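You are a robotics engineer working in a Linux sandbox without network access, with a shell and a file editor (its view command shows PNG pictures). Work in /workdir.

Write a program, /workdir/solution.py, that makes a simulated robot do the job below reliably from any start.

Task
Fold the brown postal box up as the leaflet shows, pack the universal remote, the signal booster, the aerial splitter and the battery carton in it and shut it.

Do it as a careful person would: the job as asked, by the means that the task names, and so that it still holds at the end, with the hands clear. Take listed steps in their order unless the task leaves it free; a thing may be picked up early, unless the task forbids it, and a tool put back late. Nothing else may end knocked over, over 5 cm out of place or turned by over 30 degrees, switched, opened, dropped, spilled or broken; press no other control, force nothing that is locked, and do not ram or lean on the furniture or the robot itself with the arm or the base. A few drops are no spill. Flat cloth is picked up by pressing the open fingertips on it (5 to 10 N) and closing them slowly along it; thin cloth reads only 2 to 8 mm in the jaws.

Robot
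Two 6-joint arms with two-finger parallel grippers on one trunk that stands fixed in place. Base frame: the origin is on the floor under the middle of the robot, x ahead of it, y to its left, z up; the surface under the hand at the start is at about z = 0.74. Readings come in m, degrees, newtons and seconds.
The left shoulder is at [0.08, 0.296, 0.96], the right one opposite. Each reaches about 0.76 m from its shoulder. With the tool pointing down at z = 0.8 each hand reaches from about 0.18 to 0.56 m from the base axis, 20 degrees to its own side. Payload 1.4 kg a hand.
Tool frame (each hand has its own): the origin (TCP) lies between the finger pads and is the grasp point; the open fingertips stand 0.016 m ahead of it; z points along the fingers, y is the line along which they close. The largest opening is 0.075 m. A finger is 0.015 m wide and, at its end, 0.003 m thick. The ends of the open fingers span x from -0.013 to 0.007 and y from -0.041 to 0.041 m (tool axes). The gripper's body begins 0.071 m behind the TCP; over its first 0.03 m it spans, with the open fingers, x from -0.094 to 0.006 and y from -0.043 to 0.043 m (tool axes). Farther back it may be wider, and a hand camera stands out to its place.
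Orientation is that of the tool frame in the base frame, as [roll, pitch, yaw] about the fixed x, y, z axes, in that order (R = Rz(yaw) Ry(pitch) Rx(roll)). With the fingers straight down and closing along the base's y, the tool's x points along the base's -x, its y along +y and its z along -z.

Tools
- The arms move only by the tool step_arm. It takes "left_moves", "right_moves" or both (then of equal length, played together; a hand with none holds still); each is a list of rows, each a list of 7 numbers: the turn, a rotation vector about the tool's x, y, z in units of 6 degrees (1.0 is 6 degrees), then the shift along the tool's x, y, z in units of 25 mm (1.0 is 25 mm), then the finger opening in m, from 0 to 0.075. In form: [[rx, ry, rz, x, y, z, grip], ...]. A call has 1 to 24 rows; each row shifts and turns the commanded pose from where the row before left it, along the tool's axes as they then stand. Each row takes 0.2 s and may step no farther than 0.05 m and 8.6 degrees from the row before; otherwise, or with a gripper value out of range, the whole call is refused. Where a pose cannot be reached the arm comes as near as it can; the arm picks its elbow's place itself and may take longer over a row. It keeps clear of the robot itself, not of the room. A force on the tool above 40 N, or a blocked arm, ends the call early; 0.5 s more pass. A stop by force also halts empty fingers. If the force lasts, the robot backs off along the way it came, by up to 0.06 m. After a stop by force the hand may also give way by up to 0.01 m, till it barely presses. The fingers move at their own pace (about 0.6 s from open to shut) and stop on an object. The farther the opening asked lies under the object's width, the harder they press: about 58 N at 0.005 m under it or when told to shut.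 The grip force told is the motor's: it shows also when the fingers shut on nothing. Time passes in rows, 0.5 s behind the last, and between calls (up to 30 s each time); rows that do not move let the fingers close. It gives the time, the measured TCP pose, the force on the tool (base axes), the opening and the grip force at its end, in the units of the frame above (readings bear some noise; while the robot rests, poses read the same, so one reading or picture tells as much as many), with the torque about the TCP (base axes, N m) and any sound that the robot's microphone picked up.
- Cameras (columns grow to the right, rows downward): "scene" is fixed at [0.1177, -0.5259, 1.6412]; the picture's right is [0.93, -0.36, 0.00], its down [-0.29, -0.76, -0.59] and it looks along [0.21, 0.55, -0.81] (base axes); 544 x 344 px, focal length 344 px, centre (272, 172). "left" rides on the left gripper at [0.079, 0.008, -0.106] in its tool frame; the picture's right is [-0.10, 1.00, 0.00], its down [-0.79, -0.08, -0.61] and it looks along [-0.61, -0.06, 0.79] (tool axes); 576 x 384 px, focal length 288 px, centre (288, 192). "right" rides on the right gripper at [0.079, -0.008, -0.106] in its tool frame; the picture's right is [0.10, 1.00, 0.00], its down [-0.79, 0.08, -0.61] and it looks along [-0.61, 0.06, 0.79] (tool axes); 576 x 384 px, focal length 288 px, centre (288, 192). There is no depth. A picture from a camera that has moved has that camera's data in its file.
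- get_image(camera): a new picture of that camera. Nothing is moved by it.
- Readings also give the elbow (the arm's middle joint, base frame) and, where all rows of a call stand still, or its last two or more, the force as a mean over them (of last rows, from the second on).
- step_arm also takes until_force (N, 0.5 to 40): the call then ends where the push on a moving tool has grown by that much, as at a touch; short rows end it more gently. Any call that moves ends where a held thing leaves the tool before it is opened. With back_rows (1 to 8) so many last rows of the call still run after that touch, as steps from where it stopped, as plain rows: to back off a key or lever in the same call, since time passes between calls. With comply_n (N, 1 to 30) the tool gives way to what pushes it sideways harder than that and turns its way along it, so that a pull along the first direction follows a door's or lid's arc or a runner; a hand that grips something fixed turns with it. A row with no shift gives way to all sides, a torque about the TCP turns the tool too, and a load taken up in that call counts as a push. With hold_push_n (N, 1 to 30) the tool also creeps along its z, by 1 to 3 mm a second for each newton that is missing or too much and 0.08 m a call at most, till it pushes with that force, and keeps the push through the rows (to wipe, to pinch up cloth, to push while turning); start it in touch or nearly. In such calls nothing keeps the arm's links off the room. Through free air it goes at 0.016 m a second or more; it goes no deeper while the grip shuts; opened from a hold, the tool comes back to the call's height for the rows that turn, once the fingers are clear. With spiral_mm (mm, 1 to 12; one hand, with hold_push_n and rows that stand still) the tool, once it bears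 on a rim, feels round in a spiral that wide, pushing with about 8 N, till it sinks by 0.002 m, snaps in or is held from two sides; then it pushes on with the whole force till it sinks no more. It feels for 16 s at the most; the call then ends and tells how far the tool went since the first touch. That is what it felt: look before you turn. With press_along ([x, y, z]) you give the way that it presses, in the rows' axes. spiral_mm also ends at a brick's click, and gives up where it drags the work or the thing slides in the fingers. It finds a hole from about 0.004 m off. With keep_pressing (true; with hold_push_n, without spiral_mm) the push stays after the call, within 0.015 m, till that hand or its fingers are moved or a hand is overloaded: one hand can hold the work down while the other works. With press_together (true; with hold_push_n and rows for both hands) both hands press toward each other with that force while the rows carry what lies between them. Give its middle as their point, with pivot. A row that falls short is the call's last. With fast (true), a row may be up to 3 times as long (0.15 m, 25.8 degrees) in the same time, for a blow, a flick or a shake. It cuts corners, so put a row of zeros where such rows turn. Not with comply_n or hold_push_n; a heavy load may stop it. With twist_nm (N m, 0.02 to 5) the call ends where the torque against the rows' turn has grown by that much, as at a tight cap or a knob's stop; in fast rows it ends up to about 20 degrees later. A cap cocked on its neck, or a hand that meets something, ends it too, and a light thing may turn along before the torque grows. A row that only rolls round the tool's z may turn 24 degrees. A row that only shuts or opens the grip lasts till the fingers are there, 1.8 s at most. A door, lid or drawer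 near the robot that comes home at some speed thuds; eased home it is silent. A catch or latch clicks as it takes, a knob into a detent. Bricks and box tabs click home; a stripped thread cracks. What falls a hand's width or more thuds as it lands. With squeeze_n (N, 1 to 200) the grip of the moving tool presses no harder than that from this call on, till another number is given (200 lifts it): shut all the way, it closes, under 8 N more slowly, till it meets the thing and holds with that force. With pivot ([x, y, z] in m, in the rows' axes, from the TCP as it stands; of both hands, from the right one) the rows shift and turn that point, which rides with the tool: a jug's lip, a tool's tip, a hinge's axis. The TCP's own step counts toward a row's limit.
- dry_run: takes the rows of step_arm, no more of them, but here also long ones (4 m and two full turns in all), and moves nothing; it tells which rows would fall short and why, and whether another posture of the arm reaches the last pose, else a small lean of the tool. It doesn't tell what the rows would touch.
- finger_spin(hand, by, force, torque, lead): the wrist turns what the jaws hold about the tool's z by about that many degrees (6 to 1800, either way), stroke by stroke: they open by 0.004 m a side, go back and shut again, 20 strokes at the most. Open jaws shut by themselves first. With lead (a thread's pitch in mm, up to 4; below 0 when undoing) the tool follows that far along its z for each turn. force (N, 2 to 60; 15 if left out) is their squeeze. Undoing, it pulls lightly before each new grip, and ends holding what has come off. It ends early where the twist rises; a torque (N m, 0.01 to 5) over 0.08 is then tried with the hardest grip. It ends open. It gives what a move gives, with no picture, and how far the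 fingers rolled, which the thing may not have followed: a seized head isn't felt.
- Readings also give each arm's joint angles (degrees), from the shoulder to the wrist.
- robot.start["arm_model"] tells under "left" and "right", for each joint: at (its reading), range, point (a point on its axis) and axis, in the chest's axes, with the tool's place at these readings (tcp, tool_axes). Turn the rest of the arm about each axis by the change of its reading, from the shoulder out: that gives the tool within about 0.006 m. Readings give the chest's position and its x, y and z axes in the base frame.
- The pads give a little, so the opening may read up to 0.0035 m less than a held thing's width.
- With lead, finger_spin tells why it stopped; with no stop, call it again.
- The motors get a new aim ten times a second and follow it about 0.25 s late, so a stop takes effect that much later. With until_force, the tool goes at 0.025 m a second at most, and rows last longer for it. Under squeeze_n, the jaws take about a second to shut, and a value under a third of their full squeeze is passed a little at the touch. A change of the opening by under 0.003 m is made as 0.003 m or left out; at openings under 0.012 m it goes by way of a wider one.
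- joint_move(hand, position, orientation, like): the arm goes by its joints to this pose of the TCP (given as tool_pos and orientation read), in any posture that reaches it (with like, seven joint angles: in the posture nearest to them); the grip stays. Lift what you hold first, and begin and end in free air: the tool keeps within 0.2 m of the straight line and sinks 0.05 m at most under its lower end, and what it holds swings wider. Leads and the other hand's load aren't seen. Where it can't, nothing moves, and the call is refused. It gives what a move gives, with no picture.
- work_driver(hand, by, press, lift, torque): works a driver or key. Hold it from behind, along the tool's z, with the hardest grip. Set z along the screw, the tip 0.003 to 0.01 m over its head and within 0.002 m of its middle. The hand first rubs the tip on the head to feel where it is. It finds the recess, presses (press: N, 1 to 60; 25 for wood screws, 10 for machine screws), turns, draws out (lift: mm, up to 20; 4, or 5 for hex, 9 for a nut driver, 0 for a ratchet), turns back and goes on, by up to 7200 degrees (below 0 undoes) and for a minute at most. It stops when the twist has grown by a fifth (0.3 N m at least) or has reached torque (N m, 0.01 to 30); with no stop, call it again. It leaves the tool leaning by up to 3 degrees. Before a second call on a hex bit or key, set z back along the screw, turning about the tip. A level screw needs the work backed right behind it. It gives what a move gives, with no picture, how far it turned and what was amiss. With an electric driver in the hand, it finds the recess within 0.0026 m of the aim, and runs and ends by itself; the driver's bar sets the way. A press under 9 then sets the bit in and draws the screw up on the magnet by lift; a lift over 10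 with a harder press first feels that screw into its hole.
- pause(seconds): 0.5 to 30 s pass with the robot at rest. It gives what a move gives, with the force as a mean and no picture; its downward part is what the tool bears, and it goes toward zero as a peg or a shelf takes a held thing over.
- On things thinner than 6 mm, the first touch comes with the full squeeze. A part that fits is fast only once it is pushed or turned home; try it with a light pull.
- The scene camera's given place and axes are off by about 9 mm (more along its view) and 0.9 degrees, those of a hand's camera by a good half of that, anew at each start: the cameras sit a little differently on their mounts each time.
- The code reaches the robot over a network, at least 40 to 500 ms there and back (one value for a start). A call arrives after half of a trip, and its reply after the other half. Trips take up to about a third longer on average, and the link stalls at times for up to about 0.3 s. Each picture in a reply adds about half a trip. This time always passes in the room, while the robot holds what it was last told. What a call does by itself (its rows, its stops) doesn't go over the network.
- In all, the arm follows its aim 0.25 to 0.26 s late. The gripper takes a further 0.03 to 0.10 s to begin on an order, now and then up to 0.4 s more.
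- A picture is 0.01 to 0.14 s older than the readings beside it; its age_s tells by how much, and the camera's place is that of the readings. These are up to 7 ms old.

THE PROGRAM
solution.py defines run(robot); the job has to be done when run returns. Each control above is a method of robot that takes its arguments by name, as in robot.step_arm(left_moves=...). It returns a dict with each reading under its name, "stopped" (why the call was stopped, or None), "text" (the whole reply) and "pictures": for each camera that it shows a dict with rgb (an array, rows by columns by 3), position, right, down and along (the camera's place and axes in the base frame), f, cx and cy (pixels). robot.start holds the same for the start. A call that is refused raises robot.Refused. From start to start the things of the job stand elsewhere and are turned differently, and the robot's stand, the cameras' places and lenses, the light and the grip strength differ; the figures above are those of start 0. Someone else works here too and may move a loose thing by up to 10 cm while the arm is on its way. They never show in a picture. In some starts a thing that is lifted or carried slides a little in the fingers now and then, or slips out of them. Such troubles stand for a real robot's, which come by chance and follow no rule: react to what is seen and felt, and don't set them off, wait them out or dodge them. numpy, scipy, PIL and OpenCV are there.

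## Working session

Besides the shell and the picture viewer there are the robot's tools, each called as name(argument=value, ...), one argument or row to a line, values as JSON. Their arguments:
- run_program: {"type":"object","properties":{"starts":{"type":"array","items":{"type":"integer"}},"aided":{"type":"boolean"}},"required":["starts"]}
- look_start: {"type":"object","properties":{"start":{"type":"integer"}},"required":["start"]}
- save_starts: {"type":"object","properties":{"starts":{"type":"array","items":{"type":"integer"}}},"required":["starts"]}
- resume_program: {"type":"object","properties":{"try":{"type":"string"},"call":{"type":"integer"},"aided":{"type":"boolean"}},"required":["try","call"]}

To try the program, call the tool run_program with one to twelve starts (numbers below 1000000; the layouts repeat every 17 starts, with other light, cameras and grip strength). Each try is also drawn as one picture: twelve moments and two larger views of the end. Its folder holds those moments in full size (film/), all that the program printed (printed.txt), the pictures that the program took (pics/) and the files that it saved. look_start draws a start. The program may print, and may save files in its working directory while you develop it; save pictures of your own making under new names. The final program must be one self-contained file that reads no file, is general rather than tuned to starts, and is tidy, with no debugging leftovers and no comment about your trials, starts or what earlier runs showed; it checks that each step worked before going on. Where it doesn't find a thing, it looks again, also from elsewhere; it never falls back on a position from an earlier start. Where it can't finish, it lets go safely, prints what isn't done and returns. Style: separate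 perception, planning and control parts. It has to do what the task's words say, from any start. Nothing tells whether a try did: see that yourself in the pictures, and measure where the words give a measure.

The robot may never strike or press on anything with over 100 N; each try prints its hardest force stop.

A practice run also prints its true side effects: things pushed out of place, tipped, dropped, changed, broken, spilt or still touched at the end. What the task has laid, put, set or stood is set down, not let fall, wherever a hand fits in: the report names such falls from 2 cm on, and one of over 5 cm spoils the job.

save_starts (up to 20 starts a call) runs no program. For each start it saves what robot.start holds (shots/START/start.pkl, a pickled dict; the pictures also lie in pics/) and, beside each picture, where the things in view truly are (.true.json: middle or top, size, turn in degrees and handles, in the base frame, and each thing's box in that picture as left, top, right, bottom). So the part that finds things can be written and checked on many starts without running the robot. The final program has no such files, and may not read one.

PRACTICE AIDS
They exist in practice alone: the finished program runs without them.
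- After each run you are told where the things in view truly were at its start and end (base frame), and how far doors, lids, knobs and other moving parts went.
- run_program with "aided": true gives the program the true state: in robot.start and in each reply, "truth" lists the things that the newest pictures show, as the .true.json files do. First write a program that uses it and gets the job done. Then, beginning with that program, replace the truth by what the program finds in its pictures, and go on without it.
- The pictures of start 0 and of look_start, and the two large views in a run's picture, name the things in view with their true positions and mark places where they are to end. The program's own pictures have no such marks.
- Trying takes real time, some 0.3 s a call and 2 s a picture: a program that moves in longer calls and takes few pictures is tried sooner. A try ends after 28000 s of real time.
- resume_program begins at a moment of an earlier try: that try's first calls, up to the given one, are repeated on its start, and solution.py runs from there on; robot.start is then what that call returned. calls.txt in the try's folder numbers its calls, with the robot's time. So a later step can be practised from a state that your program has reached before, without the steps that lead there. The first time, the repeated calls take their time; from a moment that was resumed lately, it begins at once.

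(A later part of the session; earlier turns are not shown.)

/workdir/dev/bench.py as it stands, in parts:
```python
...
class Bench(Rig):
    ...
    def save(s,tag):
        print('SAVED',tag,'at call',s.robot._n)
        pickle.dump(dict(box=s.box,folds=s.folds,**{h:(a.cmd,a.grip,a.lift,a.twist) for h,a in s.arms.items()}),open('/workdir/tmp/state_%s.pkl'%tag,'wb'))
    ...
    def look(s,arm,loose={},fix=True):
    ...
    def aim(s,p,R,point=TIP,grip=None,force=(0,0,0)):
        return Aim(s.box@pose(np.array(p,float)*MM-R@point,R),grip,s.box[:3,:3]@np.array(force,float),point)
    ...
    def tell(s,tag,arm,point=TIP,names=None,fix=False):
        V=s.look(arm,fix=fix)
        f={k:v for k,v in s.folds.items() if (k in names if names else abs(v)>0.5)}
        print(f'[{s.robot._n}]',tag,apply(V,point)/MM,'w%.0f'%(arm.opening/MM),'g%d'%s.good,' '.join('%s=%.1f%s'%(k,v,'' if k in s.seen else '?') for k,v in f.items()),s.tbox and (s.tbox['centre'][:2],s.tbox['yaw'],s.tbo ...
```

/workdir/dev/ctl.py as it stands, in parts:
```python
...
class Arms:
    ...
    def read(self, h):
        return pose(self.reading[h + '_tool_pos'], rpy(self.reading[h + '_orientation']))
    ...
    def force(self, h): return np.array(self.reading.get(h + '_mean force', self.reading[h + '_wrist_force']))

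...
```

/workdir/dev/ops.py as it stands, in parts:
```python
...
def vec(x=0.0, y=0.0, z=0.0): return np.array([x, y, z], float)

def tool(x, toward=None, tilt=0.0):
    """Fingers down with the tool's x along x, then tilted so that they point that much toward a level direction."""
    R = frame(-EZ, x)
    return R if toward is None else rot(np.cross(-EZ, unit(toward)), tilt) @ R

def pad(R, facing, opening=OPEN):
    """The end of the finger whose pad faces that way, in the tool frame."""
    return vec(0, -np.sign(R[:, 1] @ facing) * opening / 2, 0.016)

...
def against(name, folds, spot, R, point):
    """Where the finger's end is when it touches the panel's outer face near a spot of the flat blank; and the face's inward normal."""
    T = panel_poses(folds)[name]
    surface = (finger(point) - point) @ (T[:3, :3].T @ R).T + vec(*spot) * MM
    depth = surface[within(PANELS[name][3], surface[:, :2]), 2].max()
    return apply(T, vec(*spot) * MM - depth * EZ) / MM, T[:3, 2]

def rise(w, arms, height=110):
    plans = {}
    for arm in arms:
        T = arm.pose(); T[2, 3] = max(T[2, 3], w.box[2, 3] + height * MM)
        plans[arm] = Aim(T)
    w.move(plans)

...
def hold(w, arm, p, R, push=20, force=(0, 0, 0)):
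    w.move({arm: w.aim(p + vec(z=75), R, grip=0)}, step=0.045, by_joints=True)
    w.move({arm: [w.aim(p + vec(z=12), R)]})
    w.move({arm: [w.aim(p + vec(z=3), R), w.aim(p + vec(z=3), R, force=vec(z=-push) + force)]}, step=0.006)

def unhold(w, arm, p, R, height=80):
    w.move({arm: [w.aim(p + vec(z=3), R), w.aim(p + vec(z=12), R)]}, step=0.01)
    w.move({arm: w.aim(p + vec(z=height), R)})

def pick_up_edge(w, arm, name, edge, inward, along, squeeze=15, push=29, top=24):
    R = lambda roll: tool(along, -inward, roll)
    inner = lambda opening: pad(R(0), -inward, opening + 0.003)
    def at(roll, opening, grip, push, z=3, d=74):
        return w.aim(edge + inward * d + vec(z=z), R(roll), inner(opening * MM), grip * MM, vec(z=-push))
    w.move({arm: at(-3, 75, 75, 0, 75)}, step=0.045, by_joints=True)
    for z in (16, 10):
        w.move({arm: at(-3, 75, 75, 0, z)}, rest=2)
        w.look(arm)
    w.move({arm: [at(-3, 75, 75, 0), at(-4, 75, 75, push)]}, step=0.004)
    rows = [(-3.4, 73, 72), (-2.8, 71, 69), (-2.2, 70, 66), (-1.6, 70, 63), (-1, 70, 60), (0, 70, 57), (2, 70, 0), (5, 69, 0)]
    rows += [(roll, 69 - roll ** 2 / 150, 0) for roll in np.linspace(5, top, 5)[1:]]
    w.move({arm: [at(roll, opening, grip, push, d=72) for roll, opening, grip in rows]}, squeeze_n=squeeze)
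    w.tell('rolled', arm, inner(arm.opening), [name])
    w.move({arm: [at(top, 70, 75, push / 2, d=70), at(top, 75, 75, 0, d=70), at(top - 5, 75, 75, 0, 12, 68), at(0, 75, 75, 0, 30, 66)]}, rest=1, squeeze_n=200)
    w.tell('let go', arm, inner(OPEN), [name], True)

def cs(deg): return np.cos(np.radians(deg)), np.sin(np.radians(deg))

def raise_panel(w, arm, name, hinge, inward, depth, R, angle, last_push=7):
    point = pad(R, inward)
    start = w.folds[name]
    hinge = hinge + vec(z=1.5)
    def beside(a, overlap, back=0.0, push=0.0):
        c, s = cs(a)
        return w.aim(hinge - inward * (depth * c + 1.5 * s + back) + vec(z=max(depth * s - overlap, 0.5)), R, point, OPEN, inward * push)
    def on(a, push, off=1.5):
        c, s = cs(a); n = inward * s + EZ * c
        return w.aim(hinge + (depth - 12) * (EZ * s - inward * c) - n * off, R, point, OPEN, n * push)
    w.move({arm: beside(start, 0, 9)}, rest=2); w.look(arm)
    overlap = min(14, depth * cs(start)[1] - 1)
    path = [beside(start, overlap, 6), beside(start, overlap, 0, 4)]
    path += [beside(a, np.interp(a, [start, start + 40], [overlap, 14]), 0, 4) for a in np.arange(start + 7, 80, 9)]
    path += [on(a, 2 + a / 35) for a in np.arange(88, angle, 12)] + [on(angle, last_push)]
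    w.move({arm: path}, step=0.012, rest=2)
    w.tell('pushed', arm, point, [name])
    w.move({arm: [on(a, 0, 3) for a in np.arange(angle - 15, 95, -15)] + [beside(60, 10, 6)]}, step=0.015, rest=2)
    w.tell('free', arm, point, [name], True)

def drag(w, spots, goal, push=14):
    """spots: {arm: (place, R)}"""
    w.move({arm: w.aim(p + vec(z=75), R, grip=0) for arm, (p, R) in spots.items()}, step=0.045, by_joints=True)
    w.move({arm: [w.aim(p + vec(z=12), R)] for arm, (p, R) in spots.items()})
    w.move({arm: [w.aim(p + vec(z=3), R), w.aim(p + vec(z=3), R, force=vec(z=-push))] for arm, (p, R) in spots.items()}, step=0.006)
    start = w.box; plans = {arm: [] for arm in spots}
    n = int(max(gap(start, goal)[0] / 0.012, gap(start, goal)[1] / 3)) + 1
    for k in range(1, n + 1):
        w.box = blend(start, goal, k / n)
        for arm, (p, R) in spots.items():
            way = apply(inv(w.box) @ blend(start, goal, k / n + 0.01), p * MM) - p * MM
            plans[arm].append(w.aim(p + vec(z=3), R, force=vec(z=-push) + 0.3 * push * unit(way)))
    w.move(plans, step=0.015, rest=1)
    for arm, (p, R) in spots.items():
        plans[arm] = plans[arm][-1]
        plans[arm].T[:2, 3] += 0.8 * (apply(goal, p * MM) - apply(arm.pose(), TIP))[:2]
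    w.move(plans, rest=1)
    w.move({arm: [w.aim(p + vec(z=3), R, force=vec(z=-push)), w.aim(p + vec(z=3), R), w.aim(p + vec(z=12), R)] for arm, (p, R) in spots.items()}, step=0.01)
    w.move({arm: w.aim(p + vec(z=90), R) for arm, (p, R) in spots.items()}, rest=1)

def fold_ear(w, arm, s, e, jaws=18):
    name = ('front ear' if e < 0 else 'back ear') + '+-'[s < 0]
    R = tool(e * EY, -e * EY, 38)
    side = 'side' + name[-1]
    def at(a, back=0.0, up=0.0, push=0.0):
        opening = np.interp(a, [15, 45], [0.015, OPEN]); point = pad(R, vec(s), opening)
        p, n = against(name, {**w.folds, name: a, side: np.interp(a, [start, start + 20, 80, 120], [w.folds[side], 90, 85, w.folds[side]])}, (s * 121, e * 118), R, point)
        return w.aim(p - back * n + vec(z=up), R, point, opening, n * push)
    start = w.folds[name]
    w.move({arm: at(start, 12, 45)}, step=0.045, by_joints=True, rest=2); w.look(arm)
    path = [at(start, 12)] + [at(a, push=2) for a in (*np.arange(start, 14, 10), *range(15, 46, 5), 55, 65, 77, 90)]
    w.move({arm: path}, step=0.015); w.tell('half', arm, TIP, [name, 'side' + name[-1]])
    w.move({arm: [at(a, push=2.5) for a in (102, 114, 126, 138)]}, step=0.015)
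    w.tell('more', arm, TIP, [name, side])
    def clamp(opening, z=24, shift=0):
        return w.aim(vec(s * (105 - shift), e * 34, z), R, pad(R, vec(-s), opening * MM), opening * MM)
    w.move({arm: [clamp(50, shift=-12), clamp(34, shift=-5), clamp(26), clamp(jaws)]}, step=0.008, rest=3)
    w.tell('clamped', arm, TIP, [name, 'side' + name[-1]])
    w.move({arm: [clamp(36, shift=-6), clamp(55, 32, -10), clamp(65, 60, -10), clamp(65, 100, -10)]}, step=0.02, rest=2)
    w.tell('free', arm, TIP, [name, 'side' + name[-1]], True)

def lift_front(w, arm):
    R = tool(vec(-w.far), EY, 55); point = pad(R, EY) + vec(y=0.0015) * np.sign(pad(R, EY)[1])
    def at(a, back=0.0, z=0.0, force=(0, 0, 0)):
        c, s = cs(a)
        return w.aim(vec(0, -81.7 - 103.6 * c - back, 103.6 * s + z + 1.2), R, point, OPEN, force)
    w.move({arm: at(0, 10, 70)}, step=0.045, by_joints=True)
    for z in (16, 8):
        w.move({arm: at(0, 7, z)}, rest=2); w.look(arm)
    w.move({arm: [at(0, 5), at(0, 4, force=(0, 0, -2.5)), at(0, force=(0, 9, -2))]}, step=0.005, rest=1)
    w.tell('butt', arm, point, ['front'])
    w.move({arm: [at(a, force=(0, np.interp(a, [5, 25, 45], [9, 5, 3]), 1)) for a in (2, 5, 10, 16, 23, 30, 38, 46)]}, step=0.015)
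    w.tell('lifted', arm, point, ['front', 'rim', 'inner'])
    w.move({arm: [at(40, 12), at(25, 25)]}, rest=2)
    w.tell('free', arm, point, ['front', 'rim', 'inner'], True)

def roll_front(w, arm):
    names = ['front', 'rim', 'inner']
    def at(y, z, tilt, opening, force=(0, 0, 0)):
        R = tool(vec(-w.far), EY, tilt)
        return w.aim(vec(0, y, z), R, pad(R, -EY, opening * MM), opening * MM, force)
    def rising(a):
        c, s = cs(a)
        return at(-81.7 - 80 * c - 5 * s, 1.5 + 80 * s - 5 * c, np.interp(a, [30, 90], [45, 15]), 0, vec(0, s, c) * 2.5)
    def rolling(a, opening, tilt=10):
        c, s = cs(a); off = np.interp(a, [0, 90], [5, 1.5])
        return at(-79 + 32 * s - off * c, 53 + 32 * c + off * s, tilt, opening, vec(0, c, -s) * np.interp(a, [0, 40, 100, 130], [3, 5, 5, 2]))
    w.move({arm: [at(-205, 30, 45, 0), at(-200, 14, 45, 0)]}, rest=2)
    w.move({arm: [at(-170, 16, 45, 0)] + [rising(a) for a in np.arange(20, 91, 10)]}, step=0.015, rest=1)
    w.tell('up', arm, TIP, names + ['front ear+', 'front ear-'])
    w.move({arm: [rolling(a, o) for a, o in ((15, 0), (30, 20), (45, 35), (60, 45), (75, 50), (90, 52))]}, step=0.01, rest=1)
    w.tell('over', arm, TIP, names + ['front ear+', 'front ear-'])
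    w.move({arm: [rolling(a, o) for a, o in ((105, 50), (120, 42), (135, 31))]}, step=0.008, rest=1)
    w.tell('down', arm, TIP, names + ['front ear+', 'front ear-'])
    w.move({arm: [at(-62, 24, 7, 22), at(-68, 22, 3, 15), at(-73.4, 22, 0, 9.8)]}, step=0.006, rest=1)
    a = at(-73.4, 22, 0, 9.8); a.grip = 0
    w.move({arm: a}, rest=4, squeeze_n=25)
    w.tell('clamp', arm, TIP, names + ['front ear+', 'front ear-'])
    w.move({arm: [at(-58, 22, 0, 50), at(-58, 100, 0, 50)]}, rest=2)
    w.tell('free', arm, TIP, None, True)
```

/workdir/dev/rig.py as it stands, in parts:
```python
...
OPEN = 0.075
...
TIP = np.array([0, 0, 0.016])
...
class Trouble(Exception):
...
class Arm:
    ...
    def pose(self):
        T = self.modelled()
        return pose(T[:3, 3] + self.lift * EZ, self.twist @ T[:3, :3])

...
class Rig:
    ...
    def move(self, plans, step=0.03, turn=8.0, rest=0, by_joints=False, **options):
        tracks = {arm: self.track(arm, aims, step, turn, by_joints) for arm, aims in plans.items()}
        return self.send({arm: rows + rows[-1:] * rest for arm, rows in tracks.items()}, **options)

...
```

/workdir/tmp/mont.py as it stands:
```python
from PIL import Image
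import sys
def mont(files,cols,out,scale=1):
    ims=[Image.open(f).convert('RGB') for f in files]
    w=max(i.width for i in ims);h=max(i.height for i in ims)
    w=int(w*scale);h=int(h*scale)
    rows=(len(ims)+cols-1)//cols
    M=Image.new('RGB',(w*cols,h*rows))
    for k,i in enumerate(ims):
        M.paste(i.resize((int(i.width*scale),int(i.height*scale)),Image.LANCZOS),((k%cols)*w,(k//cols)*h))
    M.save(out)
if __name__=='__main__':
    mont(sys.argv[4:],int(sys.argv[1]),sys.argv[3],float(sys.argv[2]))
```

resume_program(
  try="019_start0",
  call=61,
  aided=true,
)

```text
start 0: the program ran to its end; ended at 174 s after 53 calls; force stops 0; side effects: none; picture: runs/021_start0/film.png
truly, at the start (base frame, m): brown postal box middle [0.321, 0.082, 0.741], turned -177.0 degrees; universal remote middle [0.435, 0.46, 0.749], turned -163.0 degrees; brown postal box inside top [0.321, 0.081, 0.743], turned -177.0 degrees; signal booster middle [0.614, -0.173, 0.751], turned -76.0 degrees; aerial splitter middle [0.363, -0.322, 0.748], turned 140.0 degrees; battery carton middle [0.243, 0.437, 0.748], turned -157.0 degrees; brown postal box inner wall middle [0.312, 0.244, 0.741], turned to -0.0 degrees (shut 90.0, open 0.0); brown postal box wall top middle [0.314, 0.216, 0.741], turned to -0.0 degrees (shut 90.0, open 0.0); brown postal box lid flap middle [0.337, -0.221, 0.741], turned to 0.0 degrees (shut 90.0, open 0.0); brown postal box front wall middle [0.315, 0.188, 0.741], turned to -0.0 degrees (shut 90.0, open 0.0); brown postal box left front ear middle [0.441, 0.196, 0.741], turned to -0.0 degrees (shut 90.0, open 0.0); brown postal box right front ear middle [0.189, 0.183, 0.741], turned to -0.0 degrees (shut 90.0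, open 0.0); brown postal box left side middle [0.447, 0.089, 0.741], turned to 0.0 degrees (shut 90.0, open 0.0); brown postal box right side middle [0.195, 0.075, 0.741], turned to 0.0 degrees (shut 90.0, open 0.0); brown postal box right lid wing middle [0.217, -0.134, 0.741], turned to 0.0 degrees (shut 90.0, open 0.0); brown postal box lid middle [0.332, -0.125, 0.741], turned to 0.0 degrees (shut 90.0, open 0.0)
truly, at the end (base frame, m): brown postal box middle [0.396, 0.053, 0.742], turned 176.0 degrees; universal remote middle [0.435, 0.46, 0.749], turned -163.0 degrees; brown postal box inside top [0.396, 0.051, 0.743], turned 176.0 degrees; signal booster middle [0.614, -0.173, 0.751], turned -76.0 degrees; aerial splitter middle [0.363, -0.322, 0.748], turned 140.0 degrees; battery carton middle [0.243, 0.437, 0.748], turned -157.0 degrees; brown postal box right back ear middle [0.309, -0.019, 0.773], turned to 91.0 degrees (shut 90.0, open 0.0); brown postal box right front ear middle [0.321, 0.136, 0.773], turned to 91.3 degrees (shut 90.0, open 0.0); brown postal box right side middle [0.288, 0.06, 0.765], turned to 73.5 degrees (shut 90.0, open 0.0); brown postal box front wall middle [0.404, 0.159, 0.742], turned to 0.0 degrees (shut 90.0, open 0.0); brown postal box left front ear middle [0.481, 0.13, 0.772], turned to 81.2 degrees (shut 90.0, open 0.0); brown postal box wall top middle [0.405, 0.187, 0.742], turned to 1.3 degrees (shut 90.0, open 0.0); brown postal box left side middle [0.503, 0.045, 0.765], turned to 76.4 degrees (shut 90.0, open 0.0); brown postal box inner wall middle [0.407, 0.214, 0.742], turned to 0.5 degrees (shut 90.0, open 0.0); brown postal box back wall middle [0.389, -0.053, 0.742], turned to -0.0 degrees (shut 90.0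, open 0.0); brown postal box left back ear middle [0.471, -0.032, 0.772], turned to 88.6 degrees (shut 90.0, open 0.0)
truly, parts that move: brown postal box inner wall turns from 90 (shut) to 0 (open) degrees: -0 at the start, -0 to 0.5 on the way, 0.5 at the end; brown postal box wall top turns from 90 (shut) to 0 (open) degrees: -0 at the start, -0 to 1.4 on the way, 1.3 at the end; brown postal box lid flap turns from 90 (shut) to 0 (open) degrees: 0 at the start, 0 to 0 on the way, 0 at the end; brown postal box front wall turns from 90 (shut) to 0 (open) degrees: -0 at the start, -0 to -0 on the way, 0 at the end; brown postal box left front ear turns from 90 (shut) to 0 (open) degrees: -0 at the start, -2.2 to 165.1 on the way, 81.2 at the end; brown postal box right front ear turns from 90 (shut) to 0 (open) degrees: -0 at the start, -0.9 to 172 on the way, 91.3 at the end; brown postal box left side turns from 90 (shut) to 0 (open) degrees: 0 at the start, 0 to 88.1 on the way, 76.4 at the end; brown postal box right side turns from 90 (shut) to 0 (open) degrees: 0 at the start, 0 to 86.7 on the way, 73.5 at the end
[8] half [-102.5  -87.8   23.3] w74 g253 side-=87.5 front ear-=88.8 ([0.377, 0.049], -179.0, 0)
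[10] more [-115.7  -49.5   26.3] w74 g155 side-=68.4 front ear-=137.9 ([0.377, 0.049], -179.0, 0)
[12] clamped [-98.1 -34.3  24.8] w18 g146 side-=86.0 front ear-=165.1 ([0.377, 0.049], -179.0, 0)
[14] free [-83.1 -36.1  95.5] w66 g109 side-=73.7 front ear-=88.5 ([0.377, 0.049], -179.0, 0)
[18] half [106.6 -85.2  28.1] w75 g170 side+=73.1 front ear+=92.3 ([0.379, 0.048], -180.0, 0)
[20] more [126.7 -51.4  29.2] w75 g166 side+=65.3 front ear+=146.0 ([0.379, 0.048], -180.0, 0)
[22] clamped [100.1 -36.3  23.8] w11 g141 side+=86.7 front ear+=172.0 ([0.379, 0.048], -180.0, 0)
[24] free [ 84.5 -33.2  97.7] w66 g153 side+=73.3 front ear+=91.5 ([0.379, 0.048], -180.0, 0)
SAVED c at call 24
[35] half [-99.8  87.8  22.6] w75 g74 side-=88.0 back ear-=88.7 ([0.389, 0.05], 178.0, 0)
[37] more [-119.2   47.8   27.8] w75 g69 side-=88.0 back ear-=147.8 ([0.389, 0.05], 178.0, 0)
[39] clamped [-97.9  34.2  24.3] w16 g67 side-=88.1 back ear-=165.7 ([0.389, 0.05], 178.0, 0)
[41] free [-83.8  34.3  94.9] w65 g63 side-=88.1 back ear-=88.7 ([0.389, 0.05], 178.0, 0)
[45] half [98.5 82.  31.5] w75 g58 side+=73.0 back ear+=94.5 ([0.389, 0.05], 178.0, 0)
[47] more [121.4  45.7  31.6] w75 g57 side+=66.5 back ear+=140.8 ([0.389, 0.05], 178.0, 0)
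[49] clamped [99.1 28.7 27.4] w15 g54 side+=86.0 back ear+=168.6 ([0.389, 0.05], 178.0, 0)
[51] free [83.4 36.5 98.1] w65 g62 side+=73.5 back ear+=91.1 ([0.389, 0.05], 178.0, 0)
SAVED d at call 54
```

```bash
cd /workdir
python - <<'E'
s=open('dev/ops.py').read()
s=s.replace('''    w.move({arm: [at(-205, 30, 45, 0), at(-200, 14, 45, 0)]}, rest=2)
    w.move({arm: [at(-170, 16, 45, 0)] + [rising(a) for a in np.arange(20, 91, 10)]}, step=0.015, rest=1)
''','''    w.move({arm: [at(-205, 30, 45, 0), at(-200, 8, 45, 0)]}, rest=2); w.look(arm)
    w.move({arm: [at(-195, 3, 45, 0), at(-170, 3, 45, 0), rising(15)]}, step=0.015, rest=1)
    w.tell('under', arm, TIP, names)
    w.move({arm: [rising(a) for a in np.arange(20, 91, 10)]}, step=0.015, rest=1)
''')
s=s.replace("names + ['front ear+', 'front ear-']","names + ['front ear+', 'front ear-', 'side+', 'side-']")
s=s.replace("return w.aim(vec(0, y, z), R, pad(R, -EY","return w.aim(vec(-12 * w.far, y, z), R, pad(R, -EY")
s=s.replace("w.move({arm: [at(-58, 22, 0, 50), at(-58, 100, 0, 50)]}, rest=2)","w.move({arm: [at(-58, 22, 0, 50), at(-58, 100, 0, 50)]}, rest=2, squeeze_n=200)")
open('dev/ops.py','w').write(s)
E
cat > solution.py <<'E'
import sys; sys.path.insert(0,'/workdir/dev')
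from bench import *
from ops import *
def run(robot):
    w=Bench(robot,'d'); F,L=w.F,w.L
    w.move({F:w.aim(vec(0,-130,110),tool(vec(-w.far)))},rest=2); w.tell('start',F,fix=True)
    pick_up_edge(w,F,'inner',vec(22,-185.3),EY,vec(-w.far))
    w.tell('picked',F,fix=True)
    RH=tool(vec(-w.far),-EY,32); p=vec(20,15)
    hold(w,L,p,RH); w.save('e')
    roll_front(w,F); w.save('f')
E
```

```text
(no output)
```

resume_program(
  try="021_start0",
  call=114,
  aided=true,
)

```text
start 0: the program ran to its end; ended at 213 s after 31 calls; force stops 3, the hardest at 64 N; side effects: wj box is still touched; wj box inner is still touched; picture: runs/022_start0/film.png
truly, at the start (base frame, m): brown postal box middle [0.321, 0.082, 0.741], turned -177.0 degrees; universal remote middle [0.435, 0.46, 0.749], turned -163.0 degrees; brown postal box inside top [0.321, 0.081, 0.743], turned -177.0 degrees; signal booster middle [0.614, -0.173, 0.751], turned -76.0 degrees; aerial splitter middle [0.363, -0.322, 0.748], turned 140.0 degrees; battery carton middle [0.243, 0.437, 0.748], turned -157.0 degrees; brown postal box inner wall middle [0.312, 0.244, 0.741], turned to -0.0 degrees (shut 90.0, open 0.0); brown postal box wall top middle [0.314, 0.216, 0.741], turned to -0.0 degrees (shut 90.0, open 0.0); brown postal box lid flap middle [0.337, -0.221, 0.741], turned to 0.0 degrees (shut 90.0, open 0.0); brown postal box front wall middle [0.315, 0.188, 0.741], turned to -0.0 degrees (shut 90.0, open 0.0); brown postal box left front ear middle [0.441, 0.196, 0.741], turned to -0.0 degrees (shut 90.0, open 0.0); brown postal box right front ear middle [0.189, 0.183, 0.741], turned to -0.0 degrees (shut 90.0, open 0.0); brown postal box left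 side middle [0.447, 0.089, 0.741], turned to 0.0 degrees (shut 90.0, open 0.0); brown postal box right side middle [0.195, 0.075, 0.741], turned to 0.0 degrees (shut 90.0, open 0.0); brown postal box right lid wing middle [0.217, -0.134, 0.741], turned to 0.0 degrees (shut 90.0, open 0.0); brown postal box lid middle [0.332, -0.125, 0.741], turned to 0.0 degrees (shut 90.0, open 0.0)
truly, at the end (base frame, m): brown postal box middle [0.396, 0.05, 0.741], turned 176.0 degrees; universal remote middle [0.435, 0.46, 0.749], turned -163.0 degrees; brown postal box inside top [0.396, 0.048, 0.743], turned 176.0 degrees; signal booster middle [0.614, -0.173, 0.751], turned -76.0 degrees; aerial splitter middle [0.363, -0.322, 0.748], turned 140.0 degrees; battery carton middle [0.243, 0.437, 0.748], turned -157.0 degrees; brown postal box wall top middle [0.402, 0.123, 0.792], turned to 56.2 degrees (shut 90.0, open 0.0); brown postal box inner wall middle [0.4, 0.096, 0.796], turned to 21.4 degrees (shut 90.0, open 0.0); brown postal box front wall middle [0.402, 0.129, 0.766], turned to 95.7 degrees (shut 90.0, open 0.0); brown postal box right back ear middle [0.311, -0.022, 0.771], turned to 90.8 degrees (shut 90.0, open 0.0); brown postal box right front ear middle [0.317, 0.115, 0.77], turned to 129.0 degrees (shut 90.0, open 0.0); brown postal box back wall middle [0.389, -0.056, 0.742], turned to 0.0 degrees (shut 90.0, open 0.0); brown postal box left front ear middle [0.484, 0.103, 0.77], turned to 127.9 degrees (shut 90.0, open 0.0); brown postal box left back ear middle [0.47, -0.035, 0.771], turned to 88.5 degrees (shut 90.0, open 0.0); brown postal box left side middle [0.502, 0.042, 0.766], turned to 78.8 degrees (shut 90.0, open 0.0); brown postal box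 lid middle [0.381, -0.157, 0.742], turned to -0.0 degrees (shut 90.0, open 0.0)
truly, parts that move: brown postal box inner wall turns from 90 (shut) to 0 (open) degrees: -0 at the start, -0 to 31 on the way, 21.4 at the end; brown postal box wall top turns from 90 (shut) to 0 (open) degrees: -0 at the start, -0 to 56.2 on the way, 56.2 at the end; brown postal box lid flap turns from 90 (shut) to 0 (open) degrees: 0 at the start, 0 to 0 on the way, 0 at the end; brown postal box front wall turns from 90 (shut) to 0 (open) degrees: -0 at the start, -0.1 to 95.8 on the way, 95.7 at the end; brown postal box left front ear turns from 90 (shut) to 0 (open) degrees: -0 at the start, -2.2 to 165.1 on the way, 127.9 at the end; brown postal box right front ear turns from 90 (shut) to 0 (open) degrees: -0 at the start, -0.9 to 172 on the way, 129 at the end; brown postal box left side turns from 90 (shut) to 0 (open) degrees: 0 at the start, 0 to 88.1 on the way, 78.8 at the end; brown postal box right side turns from 90 (shut) to 0 (open) degrees: 0 at the start, 0 to 86.7 on the way, 73.5 at the end
+=73.5? front ear+=91.3 back ear+=91.0 side-=76.4 front ear-=81.2 back ear-=88.6 ([0.396, 0.053], 176.0, 0)
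[11] rolled [  23.6 -113.     4.5] w66 g64 inner=18.9 ([0.396, 0.054], 176.0, 0)
[13] let go [  24.1 -119.3   27.1] w75 g83 inner=2.9 ([0.396, 0.055], 176.0, 0)
[14] picked [  24.6 -158.    27.4] w75 g83 rim=2.9 inner=2.9 side+=73.5 front ear+=91.3 back ear+=91.0? side-=76.3 front ear-=81.2 back ear-=88.6 ([0.396, 0.055], 176.0, 0)
SAVED e at call 17
[21] under [  15.1 -184.6    5.4] w0 g70 front=-0.0 rim=5.3 inner=5.4 ([0.397, 0.05], 176.0, 0)
[23] up [ 13.6 -87.4  79.9] w0 g89 front=78.9 rim=15.7 inner=10.6 side+=73.5? front ear+=91.3? side-=75.0 front ear-=86.1 ([0.397, 0.05], 176.0, 0)
[25] over [ 13.4 -69.1  57.3] w53 g77 front=95.5 rim=46.3 inner=25.2 side+=73.5? front ear+=91.3? side-=76.7 front ear-=118.1 ([0.397, 0.05], 176.0, 0)
[27] down [ 12.5 -62.4  53. ] w32 g45 front=94.8 rim=47.2 inner=31.0 side+=73.5? front ear+=91.3? side-=78.5 front ear-=120.0 ([0.397, 0.05], 176.0, 0)
  [28] ['stops so far: 1, the hardest at 64 N', 'stopped in row 3 (left hand): the force on the tool passed its limit at 64 N (the readings are from after the stop); the commanded pose is now the measured one']
STOP 28 stopped in row 3 (left hand): the force on the tool passed its limit at 64 N (the readings are from after the stop); the commanded pose is now the measured one
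  [29] ['stops so far: 2, the hardest at 64 N', 'stopped in row 3 (left hand): the force on the tool passed its limit at 49 N (the readings are from after the stop); the commanded pose is now the measured one']
STOP 29 stopped in row 3 (left hand): the force on the tool passed its limit at 49 N (the readings are from after the stop); the commanded pose is now the measured one
[30] clamp [ 12.4 -70.1  55. ] w18 g36 front=95.6 rim=55.3 inner=22.2 side+=73.5? front ear+=91.3? side-=78.7 front ear-=127.3 ([0.397, 0.05], 176.0, 0)
  [31] ['stops so far: 3, the hardest at 64 N', 'stopped in row 3 (left hand): the force on the tool passed its limit at 50 N (the readings are from after the stop); the commanded pose is now the measured one']
STOP 31 stopped in row 3 (left hand): the force on the tool passed its limit at 50 N (the readings are from after the stop); the commanded pose is now the measured one
[32] free [ 13.6 -85.7  54.3] w50 g69 front=95.7 rim=56.2 inner=21.4 side+=73.5? front ear+=91.3? back ear+=90.8 side-=78.8 front ear-=127.9 back ear-=88.5 ([0.396, 0.05], 176.0, 0)
SAVED f at call 32
```

```bash
cd /workdir && P=runs/022_start0/pics; python tmp/mont.py 3 0.9 tmp/m.png $(ls $P/*left.png | tail -7 | head -5) $(ls runs/022_start0/film/* | tail -1); grep -A1 -E '^\[(20|22|24|26|28)\]' runs/022*/steps.txt | grep -v '^--' | cut -c1-170
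```

```text
[20] t=200.1 
     l cmd [394.3 219.3 775.4] read-cmd [ -0.3  20.9 -14.5] [ 6.4 -1.9 -2.2] F [ 3.5 14.6  0.3] w0.0 lift6.0 q [ -7.  49.  97.  44.  51. -13.]
[22] t=203.4 
     l cmd [388.1 136.7 837.9] read-cmd [-0.5  2.9 -1.1] [ 0.2 -0.2 -0.6] F [-1.7  2.6  0.6] w0.0 lift6.0 q [17. 33. 97. 47. 73. 16.]
[24] t=206.6 
     l cmd [388.2 131.7 801. ] read-cmd [ -1.5 -10.1  10.6] [-3.6  0.8  0.5] F [ 0.   0.6 13.8] w53.2 lift6.0 q [21. 37. 96. 44. 77. 20.]
[26] t=208.5 
     l cmd [386.8 130.8 782.2] read-cmd [ -4.7 -13.7  20.5] [-5.   2.1  0.9] F [ 1.   3.4 34.6] w32.0 lift6.0 q [21. 38. 97. 43. 76. 20.]
[28] t=209.8 ['stops so far: 1, the hardest at 64 N', 'stopped in row 3 (left hand): the force on the tool passed its limit at 64 N (the readings are from after the stop)
     l cmd [387.6 130.8 777. ] read-cmd [-1.8 -6.7 31.5] [-10.8   2.1   0.1] F [ 3.7  5.5 17.1] w25.2 lift6.0 q [21. 38. 95. 45. 78. 20.]
```

View /workdir/tmp/m.png

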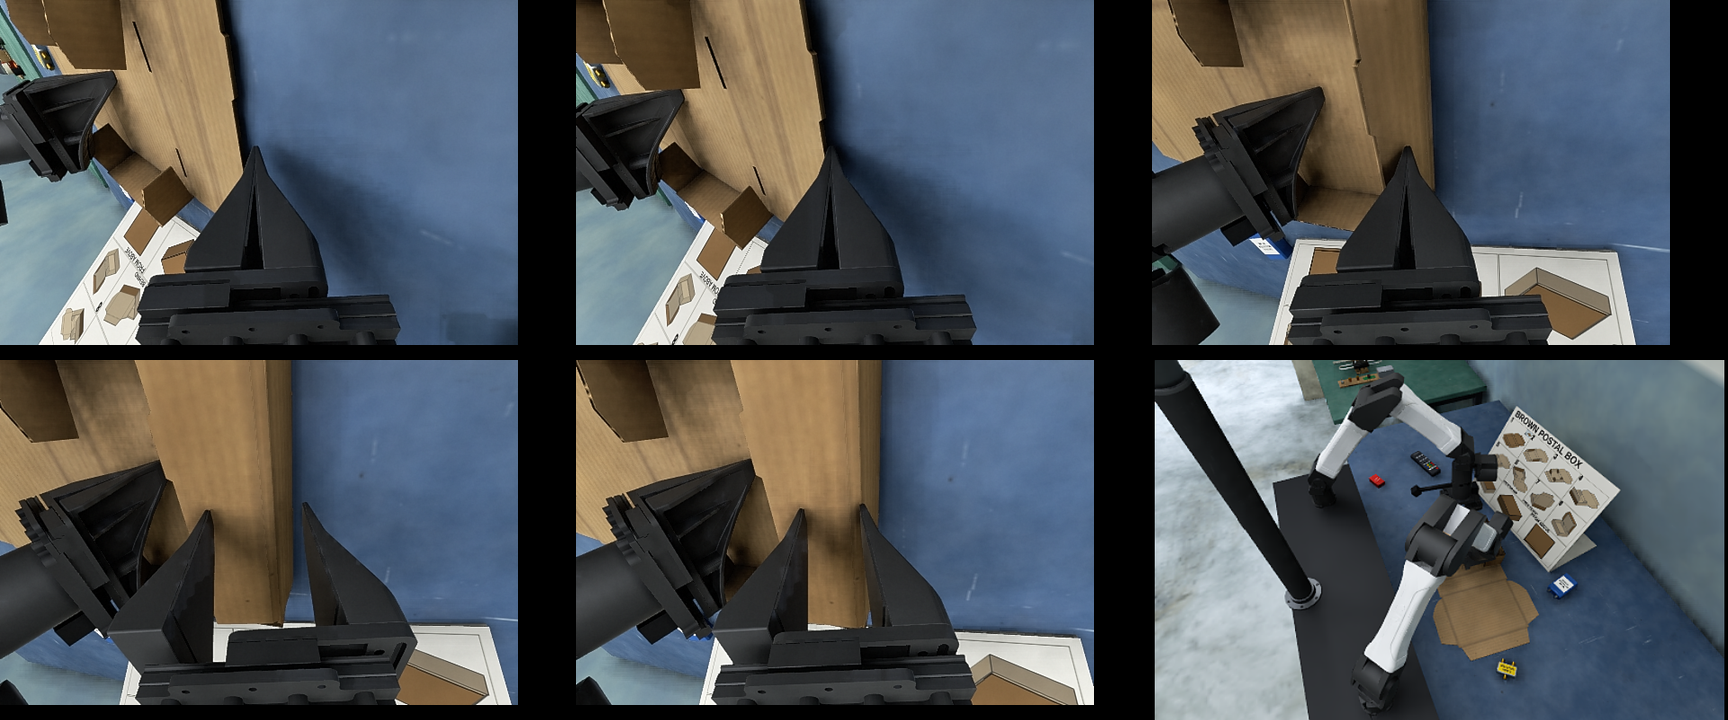

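```bash
cd /workdir
cat > solution.py <<'E'
import sys; sys.path.insert(0,'/workdir/dev')
from bench import *
from ops import *
def run(robot):
    w=Bench(robot,'b'); F,L=w.F,w.L
    RH=tool(vec(-w.far),-EY,32); p=vec(10,55)
    hold(w,L,p,RH)
    for s,tests in ((1,[(135,6,0),(135,6,30),(135,6,90),(135,6,240)]),(-1,[(155,18,0),(165,28,0),(165,28,0),(165,28,30),(165,28,90)])):
        name='side'+'+-'[s<0]; inward=vec(-s)
        R=tool(-EY,inward*8+EY*15,17); point=pad(R,inward,0.03)
        def at(a,back=0,up=0,push=0):
            q,n=against(name,{**w.folds,name:a},(s*139,-25),R,point)
            return w.aim(q-back*n+vec(z=up),R,point,0.03,n*push)
        w.move({F:at(70,8,50)},by_joints=True,rest=2); w.look(F)
        w.move({F:at(70,8)})
        for top,push,wait in tests:
            w.move({F:[at(a,push=np.interp(a,[75,130,top+1],[1,5,push])) for a in np.linspace(80,top,8)]},step=0.012,rest=2)
            for k in range(wait//30): robot.pause(seconds=30)
            w.tell('pushed %d %d %d F%.0f'%(top,push,wait,F.force[2]),F,point,[name,'front ear'+name[-1]])
            w.move({F:[at(a,3) for a in np.linspace(top,70,6)]+[at(70,8)]},step=0.015,rest=3)
            w.tell('   free',F,point,[name,'front ear'+name[-1]],True)
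        rise(w,[F])
    fold_ear(w,F,-1,-1,18)
    robot.pause(seconds=30); w.tell('later',F)
E
```

```text
(no output)
```

resume_program(
  try="019_start0",
  call=61,
  aided=true,
)

```text
start 0: the program ran to its end; ended at 706 s after 75 calls; force stops 0; side effects: wj box is still touched; picture: runs/023_start0/film.png
truly, at the start (base frame, m): brown postal box middle [0.321, 0.082, 0.741], turned -177.0 degrees; universal remote middle [0.435, 0.46, 0.749], turned -163.0 degrees; brown postal box inside top [0.321, 0.081, 0.743], turned -177.0 degrees; signal booster middle [0.614, -0.173, 0.751], turned -76.0 degrees; aerial splitter middle [0.363, -0.322, 0.748], turned 140.0 degrees; battery carton middle [0.243, 0.437, 0.748], turned -157.0 degrees; brown postal box inner wall middle [0.312, 0.244, 0.741], turned to -0.0 degrees (shut 90.0, open 0.0); brown postal box wall top middle [0.314, 0.216, 0.741], turned to -0.0 degrees (shut 90.0, open 0.0); brown postal box lid flap middle [0.337, -0.221, 0.741], turned to 0.0 degrees (shut 90.0, open 0.0); brown postal box front wall middle [0.315, 0.188, 0.741], turned to -0.0 degrees (shut 90.0, open 0.0); brown postal box left front ear middle [0.441, 0.196, 0.741], turned to -0.0 degrees (shut 90.0, open 0.0); brown postal box right front ear middle [0.189, 0.183, 0.741], turned to -0.0 degrees (shut 90.0, open 0.0); brown postal box left side middle [0.447, 0.089, 0.741], turned to 0.0 degrees (shut 90.0, open 0.0); brown postal box right side middle [0.195, 0.075, 0.741], turned to 0.0 degrees (shut 90.0, open 0.0); brown postal box right lid wing middle [0.217, -0.134, 0.741], turned to 0.0 degrees (shut 90.0, open 0.0); brown postal box lid middle [0.332, -0.125, 0.741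], turned to 0.0 degrees (shut 90.0, open 0.0)
truly, at the end (base frame, m): brown postal box middle [0.37, 0.027, 0.741], turned 169.0 degrees; universal remote middle [0.435, 0.46, 0.749], turned -163.0 degrees; brown postal box inside top [0.369, 0.025, 0.743], turned 169.0 degrees; signal booster middle [0.614, -0.173, 0.751], turned -76.0 degrees; aerial splitter middle [0.361, -0.327, 0.748], turned 149.0 degrees; battery carton middle [0.243, 0.437, 0.748], turned -157.0 degrees; brown postal box back wall middle [0.349, -0.077, 0.742], turned to 0.3 degrees (shut 90.0, open 0.0); brown postal box left front ear middle [0.488, 0.113, 0.766], turned to 5.4 degrees (shut 90.0, open 0.0); brown postal box left side middle [0.47, 0.007, 0.766], turned to 88.1 degrees (shut 90.0, open 0.0); brown postal box right back ear middle [0.241, -0.056, 0.764], turned to -0.0 degrees (shut 90.0, open 0.0); brown postal box right side middle [0.261, 0.048, 0.765], turned to 68.9 degrees (shut 90.0, open 0.0); brown postal box left back ear middle [0.464, -0.095, 0.765], turned to -28.9 degrees (shut 90.0, open 0.0); brown postal box lid middle [0.33, -0.176, 0.742], turned to -0.4 degrees (shut 90.0, open 0.0); brown postal box front wall middle [0.39, 0.131, 0.742], turned to 1.0 degrees (shut 90.0, open 0.0); brown postal box wall top middle [0.395, 0.159, 0.743], turned to 1.1 degrees (shut 90.0, open 0.0); brown postal box inner wall middle [0.401, 0.186, 0.744], turned to 1.3 degrees (shut 90.0, open 0.0)
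truly, parts that move: brown postal box inner wall turns from 90 (shut) to 0 (open) degrees: -0 at the start, -0 to 1.3 on the way, 1.3 at the end; brown postal box wall top turns from 90 (shut) to 0 (open) degrees: -0 at the start, -0 to 4.7 on the way, 1.1 at the end; brown postal box lid flap turns from 90 (shut) to 0 (open) degrees: 0 at the start, 0 to 0 on the way, 0 at the end; brown postal box front wall turns from 90 (shut) to 0 (open) degrees: -0 at the start, -6.3 to 1 on the way, 1 at the end; brown postal box left front ear turns from 90 (shut) to 0 (open) degrees: -0 at the start, -57.7 to 34.3 on the way, 5.4 at the end; brown postal box right front ear turns from 90 (shut) to 0 (open) degrees: -0 at the start, -0.9 to -0 on the way, -0.8 at the end; brown postal box left side turns from 90 (shut) to 0 (open) degrees: 0 at the start, 0 to 154.3 on the way, 88.1 at the end; brown postal box right side turns from 90 (shut) to 0 (open) degrees: 0 at the start, 0 to 134.3 on the way, 68.9 at the end
[9] pushed 135 6 0 F3 [ 75.8 -22.3  32.3] w30 g114 side+=134.3 front ear+=-0.9 ([0.378, 0.049], -180.0, 0)
[11]    free [126.8 -26.9  31.1] w30 g102 side+=74.9 front ear+=-0.9 ([0.378, 0.049], -180.0, 0)
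[14] pushed 135 6 30 F3 [ 76.  -21.4  33. ] w30 g112 side+=133.6 front ear+=-0.9 ([0.379, 0.049], -180.0, 0)
[16]    free [128.9 -26.3  31.1] w30 g102 side+=76.8 front ear+=-0.9 ([0.379, 0.049], -180.0, 0)
[21] pushed 135 6 90 F2 [ 75.2 -20.8  33.5] w30 g117 side+=133.8 front ear+=-0.9 ([0.379, 0.049], -180.0, 0)
[23]    free [128.8 -26.9  32. ] w30 g106 side+=77.1 front ear+=-0.9 ([0.379, 0.049], -180.0, 0)
[33] pushed 135 6 240 F2 [ 75.4 -19.3  34. ] w30 g123 side+=133.3 front ear+=-0.8 ([0.381, 0.05], 180.0, 0)
[35]    free [129.6 -32.3  31.7] w30 g106 side+=77.1 front ear+=-0.8 ([0.381, 0.05], 180.0, 0)
[41] pushed 155 18 0 F26 [-58.  -28.5  26.3] w30 g88 side-=152.9 front ear-=-51.6 ([0.381, 0.05], 180.0, 0)
[43]    free [-126.5  -21.8   34.7] w30 g86 side-=85.0 front ear-=-23.7 ([0.381, 0.05], 180.0, 0)
[45] pushed 165 28 0 F31 [-65.1 -30.2  13.8] w30 g23 side-=153.1 front ear-=-53.2 ([0.38, 0.05], 180.0, 0)
[47]    free [-127.   -25.7   34.4] w30 g104 side-=88.8 front ear-=-26.4 ([0.38, 0.049], 180.0, 0)
[49] pushed 165 28 0 F30 [-64.8 -31.8  13.9] w30 g22 side-=153.2 front ear-=-53.8 ([0.38, 0.049], 180.0, 0)
[51]    free [-126.9  -25.2   34. ] w30 g121 side-=90.4 front ear-=-28.0 ([0.38, 0.049], 180.0, 0)
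[54] pushed 165 28 30 F31 [-64.6 -31.6  13.8] w30 g25 side-=154.3 front ear-=-57.7 ([0.38, 0.049], -180.0, 0)
[56]    free [-127.1  -25.5   34.6] w30 g117 side-=91.4 front ear-=-32.6 ([0.38, 0.049], -180.0, 0)
[61] pushed 165 28 90 F32 [-64. -32.  14.] w30 g24 side-=153.9 front ear-=-57.3 ([0.379, 0.049], -179.0, 0)
[63]    free [-127.4  -25.1   33.3] w30 g111 side-=90.2 front ear-=-32.7 ([0.379, 0.049], -179.0, 0)
[68] half [-120.7 -115.8   22.8] w74 g247 side-=102.2 front ear-=32.9 ([0.376, 0.046], -179.0, 1)
[70] more [-133.7 -108.4   18.6] w74 g221 side-=98.9 front ear-=33.0 ([0.374, 0.037], 178.0, 1)
[72] clamped [-112.1  -98.1   20.5] w17 g128 side-=94.8 front ear-=34.3 ([0.375, 0.028], 173.0, 0)
[74] free [-82.8 -49.   94.4] w65 g96 side-=88.1 front ear-=5.5 ([0.369, 0.024], 169.0, 0)
[76] later [-84.2 -46.   97.6] w65 g93 front=1.0 rim=1.1 inner=1.3 side+=68.9 front ear+=-0.8? side-=88.1 front ear-=5.4 back ear-=-28.9 ([0.37, 0.027], 169.0, 0)
```

```bash
cd /workdir; head -12 runs/023*/printed.txt
```

```text
[9] pushed 135 6 0 F3 [ 75.8 -22.3  32.3] w30 g114 side+=134.3 front ear+=-0.9 ([0.378, 0.049], -180.0, 0)
[11]    free [126.8 -26.9  31.1] w30 g102 side+=74.9 front ear+=-0.9 ([0.378, 0.049], -180.0, 0)
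[14] pushed 135 6 30 F3 [ 76.  -21.4  33. ] w30 g112 side+=133.6 front ear+=-0.9 ([0.379, 0.049], -180.0, 0)
[16]    free [128.9 -26.3  31.1] w30 g102 side+=76.8 front ear+=-0.9 ([0.379, 0.049], -180.0, 0)
[21] pushed 135 6 90 F2 [ 75.2 -20.8  33.5] w30 g117 side+=133.8 front ear+=-0.9 ([0.379, 0.049], -180.0, 0)
[23]    free [128.8 -26.9  32. ] w30 g106 side+=77.1 front ear+=-0.9 ([0.379, 0.049], -180.0, 0)
[33] pushed 135 6 240 F2 [ 75.4 -19.3  34. ] w30 g123 side+=133.3 front ear+=-0.8 ([0.381, 0.05], 180.0, 0)
[35]    free [129.6 -32.3  31.7] w30 g106 side+=77.1 front ear+=-0.8 ([0.381, 0.05], 180.0, 0)
[41] pushed 155 18 0 F26 [-58.  -28.5  26.3] w30 g88 side-=152.9 front ear-=-51.6 ([0.381, 0.05], 180.0, 0)
[43]    free [-126.5  -21.8   34.7] w30 g86 side-=85.0 front ear-=-23.7 ([0.381, 0.05], 180.0, 0)
[45] pushed 165 28 0 F31 [-65.1 -30.2  13.8] w30 g23 side-=153.1 front ear-=-53.2 ([0.38, 0.05], 180.0, 0)
[47]    free [-127.   -25.7   34.4] w30 g104 side-=88.8 front ear-=-26.4 ([0.38, 0.049], 180.0, 0)
```

```bash
cd /workdir
python - <<'E'
s=open('dev/ops.py').read()
a=s.index('def raise_panel'); b=s.index('def drag')
s=s[:a]+'''def raise_panel(w, arm, name, hinge, inward, depth, R, angle, last_push=7, wait=10):
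    point = pad(R, inward)
    start = w.folds[name]
    spot = (hinge - inward * (depth - 11))[:2]
    hinge = hinge + vec(z=1.5)
    def beside(a, overlap, back=0.0, push=0.0):
        c, s = cs(a)
        return w.aim(hinge - inward * (depth * c + 1.5 * s + back) + vec(z=max(depth * s - overlap, 0.5)), R, point, OPEN, inward * push)
    def on(a, push, back=0.0):
        p, n = against(name, {**w.folds, name: a}, spot, R, point)
        return w.aim(p - back * n, R, point, OPEN, n * push)
    w.move({arm: beside(start, 0, 9)}, rest=2); w.look(arm)
    overlap = min(14, depth * cs(start)[1] - 1)
    path = [beside(start, overlap, 6), beside(start, overlap, 0, 4)]
    path += [beside(a, np.interp(a, [start, start + 40], [overlap, 14]), 0, 4) for a in np.arange(start + 7, 80, 9)]
    path += [on(a, np.interp(a, [90, 135, angle], [4, 6, last_push])) for a in np.linspace(90, angle, 8)]
    w.move({arm: path}, step=0.012, rest=wait)
    w.tell('pushed F%.0f' % arm.force[2], arm, point, [name])
    w.move({arm: [on(a, 0, 3) for a in np.arange(angle - 10, 85, -15)] + [on(78, 0, 8)]}, step=0.015, rest=2)
    w.tell('free', arm, point, None, True)

'''+s[b:]
a=s.index('def fold_ear'); b=s.index('def lift_front')
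s=s[:a]+'''def fold_ear(w, arm, s, e, top=160):
    name = ('front ear' if e < 0 else 'back ear') + '+-'[s < 0]
    side = 'side' + name[-1]
    def at(a, up=0.0, push=0.0):
        R = rot(EY, s * np.interp(a, [30, 150], [20, -16])) @ tool(e * EY, -e * EY, 38)
        p, n = against(name, {**w.folds, name: a}, (s * 116, e * 122), R, TIP)
        return w.aim(p + vec(z=up), R, TIP, 0, n * push)
    w.move({arm: at(-55, 60)}, step=0.045, by_joints=True, rest=2); w.look(arm)
    w.move({arm: [at(-55)] + [at(a, push=np.interp(a, [-40, 0, 160], [0, 1.5, 3])) for a in np.arange(-40, 100, 14)]}, step=0.015)
    w.tell('half', arm, TIP, [name, side])
    w.move({arm: [at(a, push=np.interp(a, [-40, 0, 160], [0, 1.5, 3])) for a in np.linspace(100, top, 6)]}, step=0.015, rest=3)
    w.tell('pushed', arm, TIP, [name, side])
    w.move({arm: [at(top - 15, 5), at(top - 35, 12), at(top - 55, 25), at(top - 65, 70)]}, step=0.02, rest=2)
    w.tell('free', arm, TIP, [name, side], True)

'''+s[b:]
s=s.replace("np.linspace(5, top, 5)[1:]]","np.linspace(5, top, int(top / 4.5))[1:]]")
s=s.replace("w.move({arm: [at(-195, 3, 45, 0), at(-170, 3, 45, 0), rising(15)]}, step=0.015, rest=1)","w.move({arm: [at(-195, 2, 45, 0), at(-175, 2, 45, 0), rising(10)]}, step=0.015, rest=1)")
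s=s.replace('''    w.move({arm: [rolling(a, o) for a, o in ((105, 50), (120, 42), (135, 31))]}, step=0.008, rest=1)
''','''    w.save('e')
    w.move({arm: [rolling(a, o) for a, o in ((105, 50), (120, 42), (135, 31))]}, step=0.005, rest=1)
''')
s=s.replace("    w.move({arm: [at(-62, 24, 7, 22)","    if arm.force[2] > 25: raise Trouble('jam')\n    w.move({arm: [at(-62, 24, 7, 22)")
open('dev/ops.py','w').write(s)
E
cat > solution.py <<'E'
import sys; sys.path.insert(0,'/workdir/dev')
from bench import *
from ops import *
def side(w,s):
    F,L=w.F,w.L; inward=vec(-s); name='side'+'+-'[s<0]
    pick_up_edge(w,F,name,vec(s*150.8,-20),inward,-EY)
    RH=tool(vec(-w.far),-EY,32); p=vec(10,55)
    R=tool(-EY,inward*8+EY*15,17)
    w.move({F:w.aim(vec(s*160,-25,25),R,pad(R,inward))})
    hold(w,L,p,RH)
    raise_panel(w,F,name,vec(s*101.5,-25),inward,49.3,R,156,20,14)
    rise(w,[F]); unhold(w,L,p,RH)
def run(robot):
    w=Bench(robot); F,L=w.F,w.L
    side(w,w.far)
    drag(w,{F:(vec(20,-110),tool(vec(-w.far),EY,20)),L:(vec(20,190),tool(vec(-w.far),-EY,20))},pose([0.385,0.04,0.74],rot(EZ,180)))
    w.tell('dragged',F,fix=True)
    side(w,-w.far); w.save('b')
    RH=tool(vec(-w.far),-EY,32); p=vec(20,60)
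    hold(w,L,p,RH)
    for s in (-1,1): fold_ear(w,F,s,-1)
    rise(w,[F]); unhold(w,L,p,RH); w.save('c')
E
```

```text
(no output)
```

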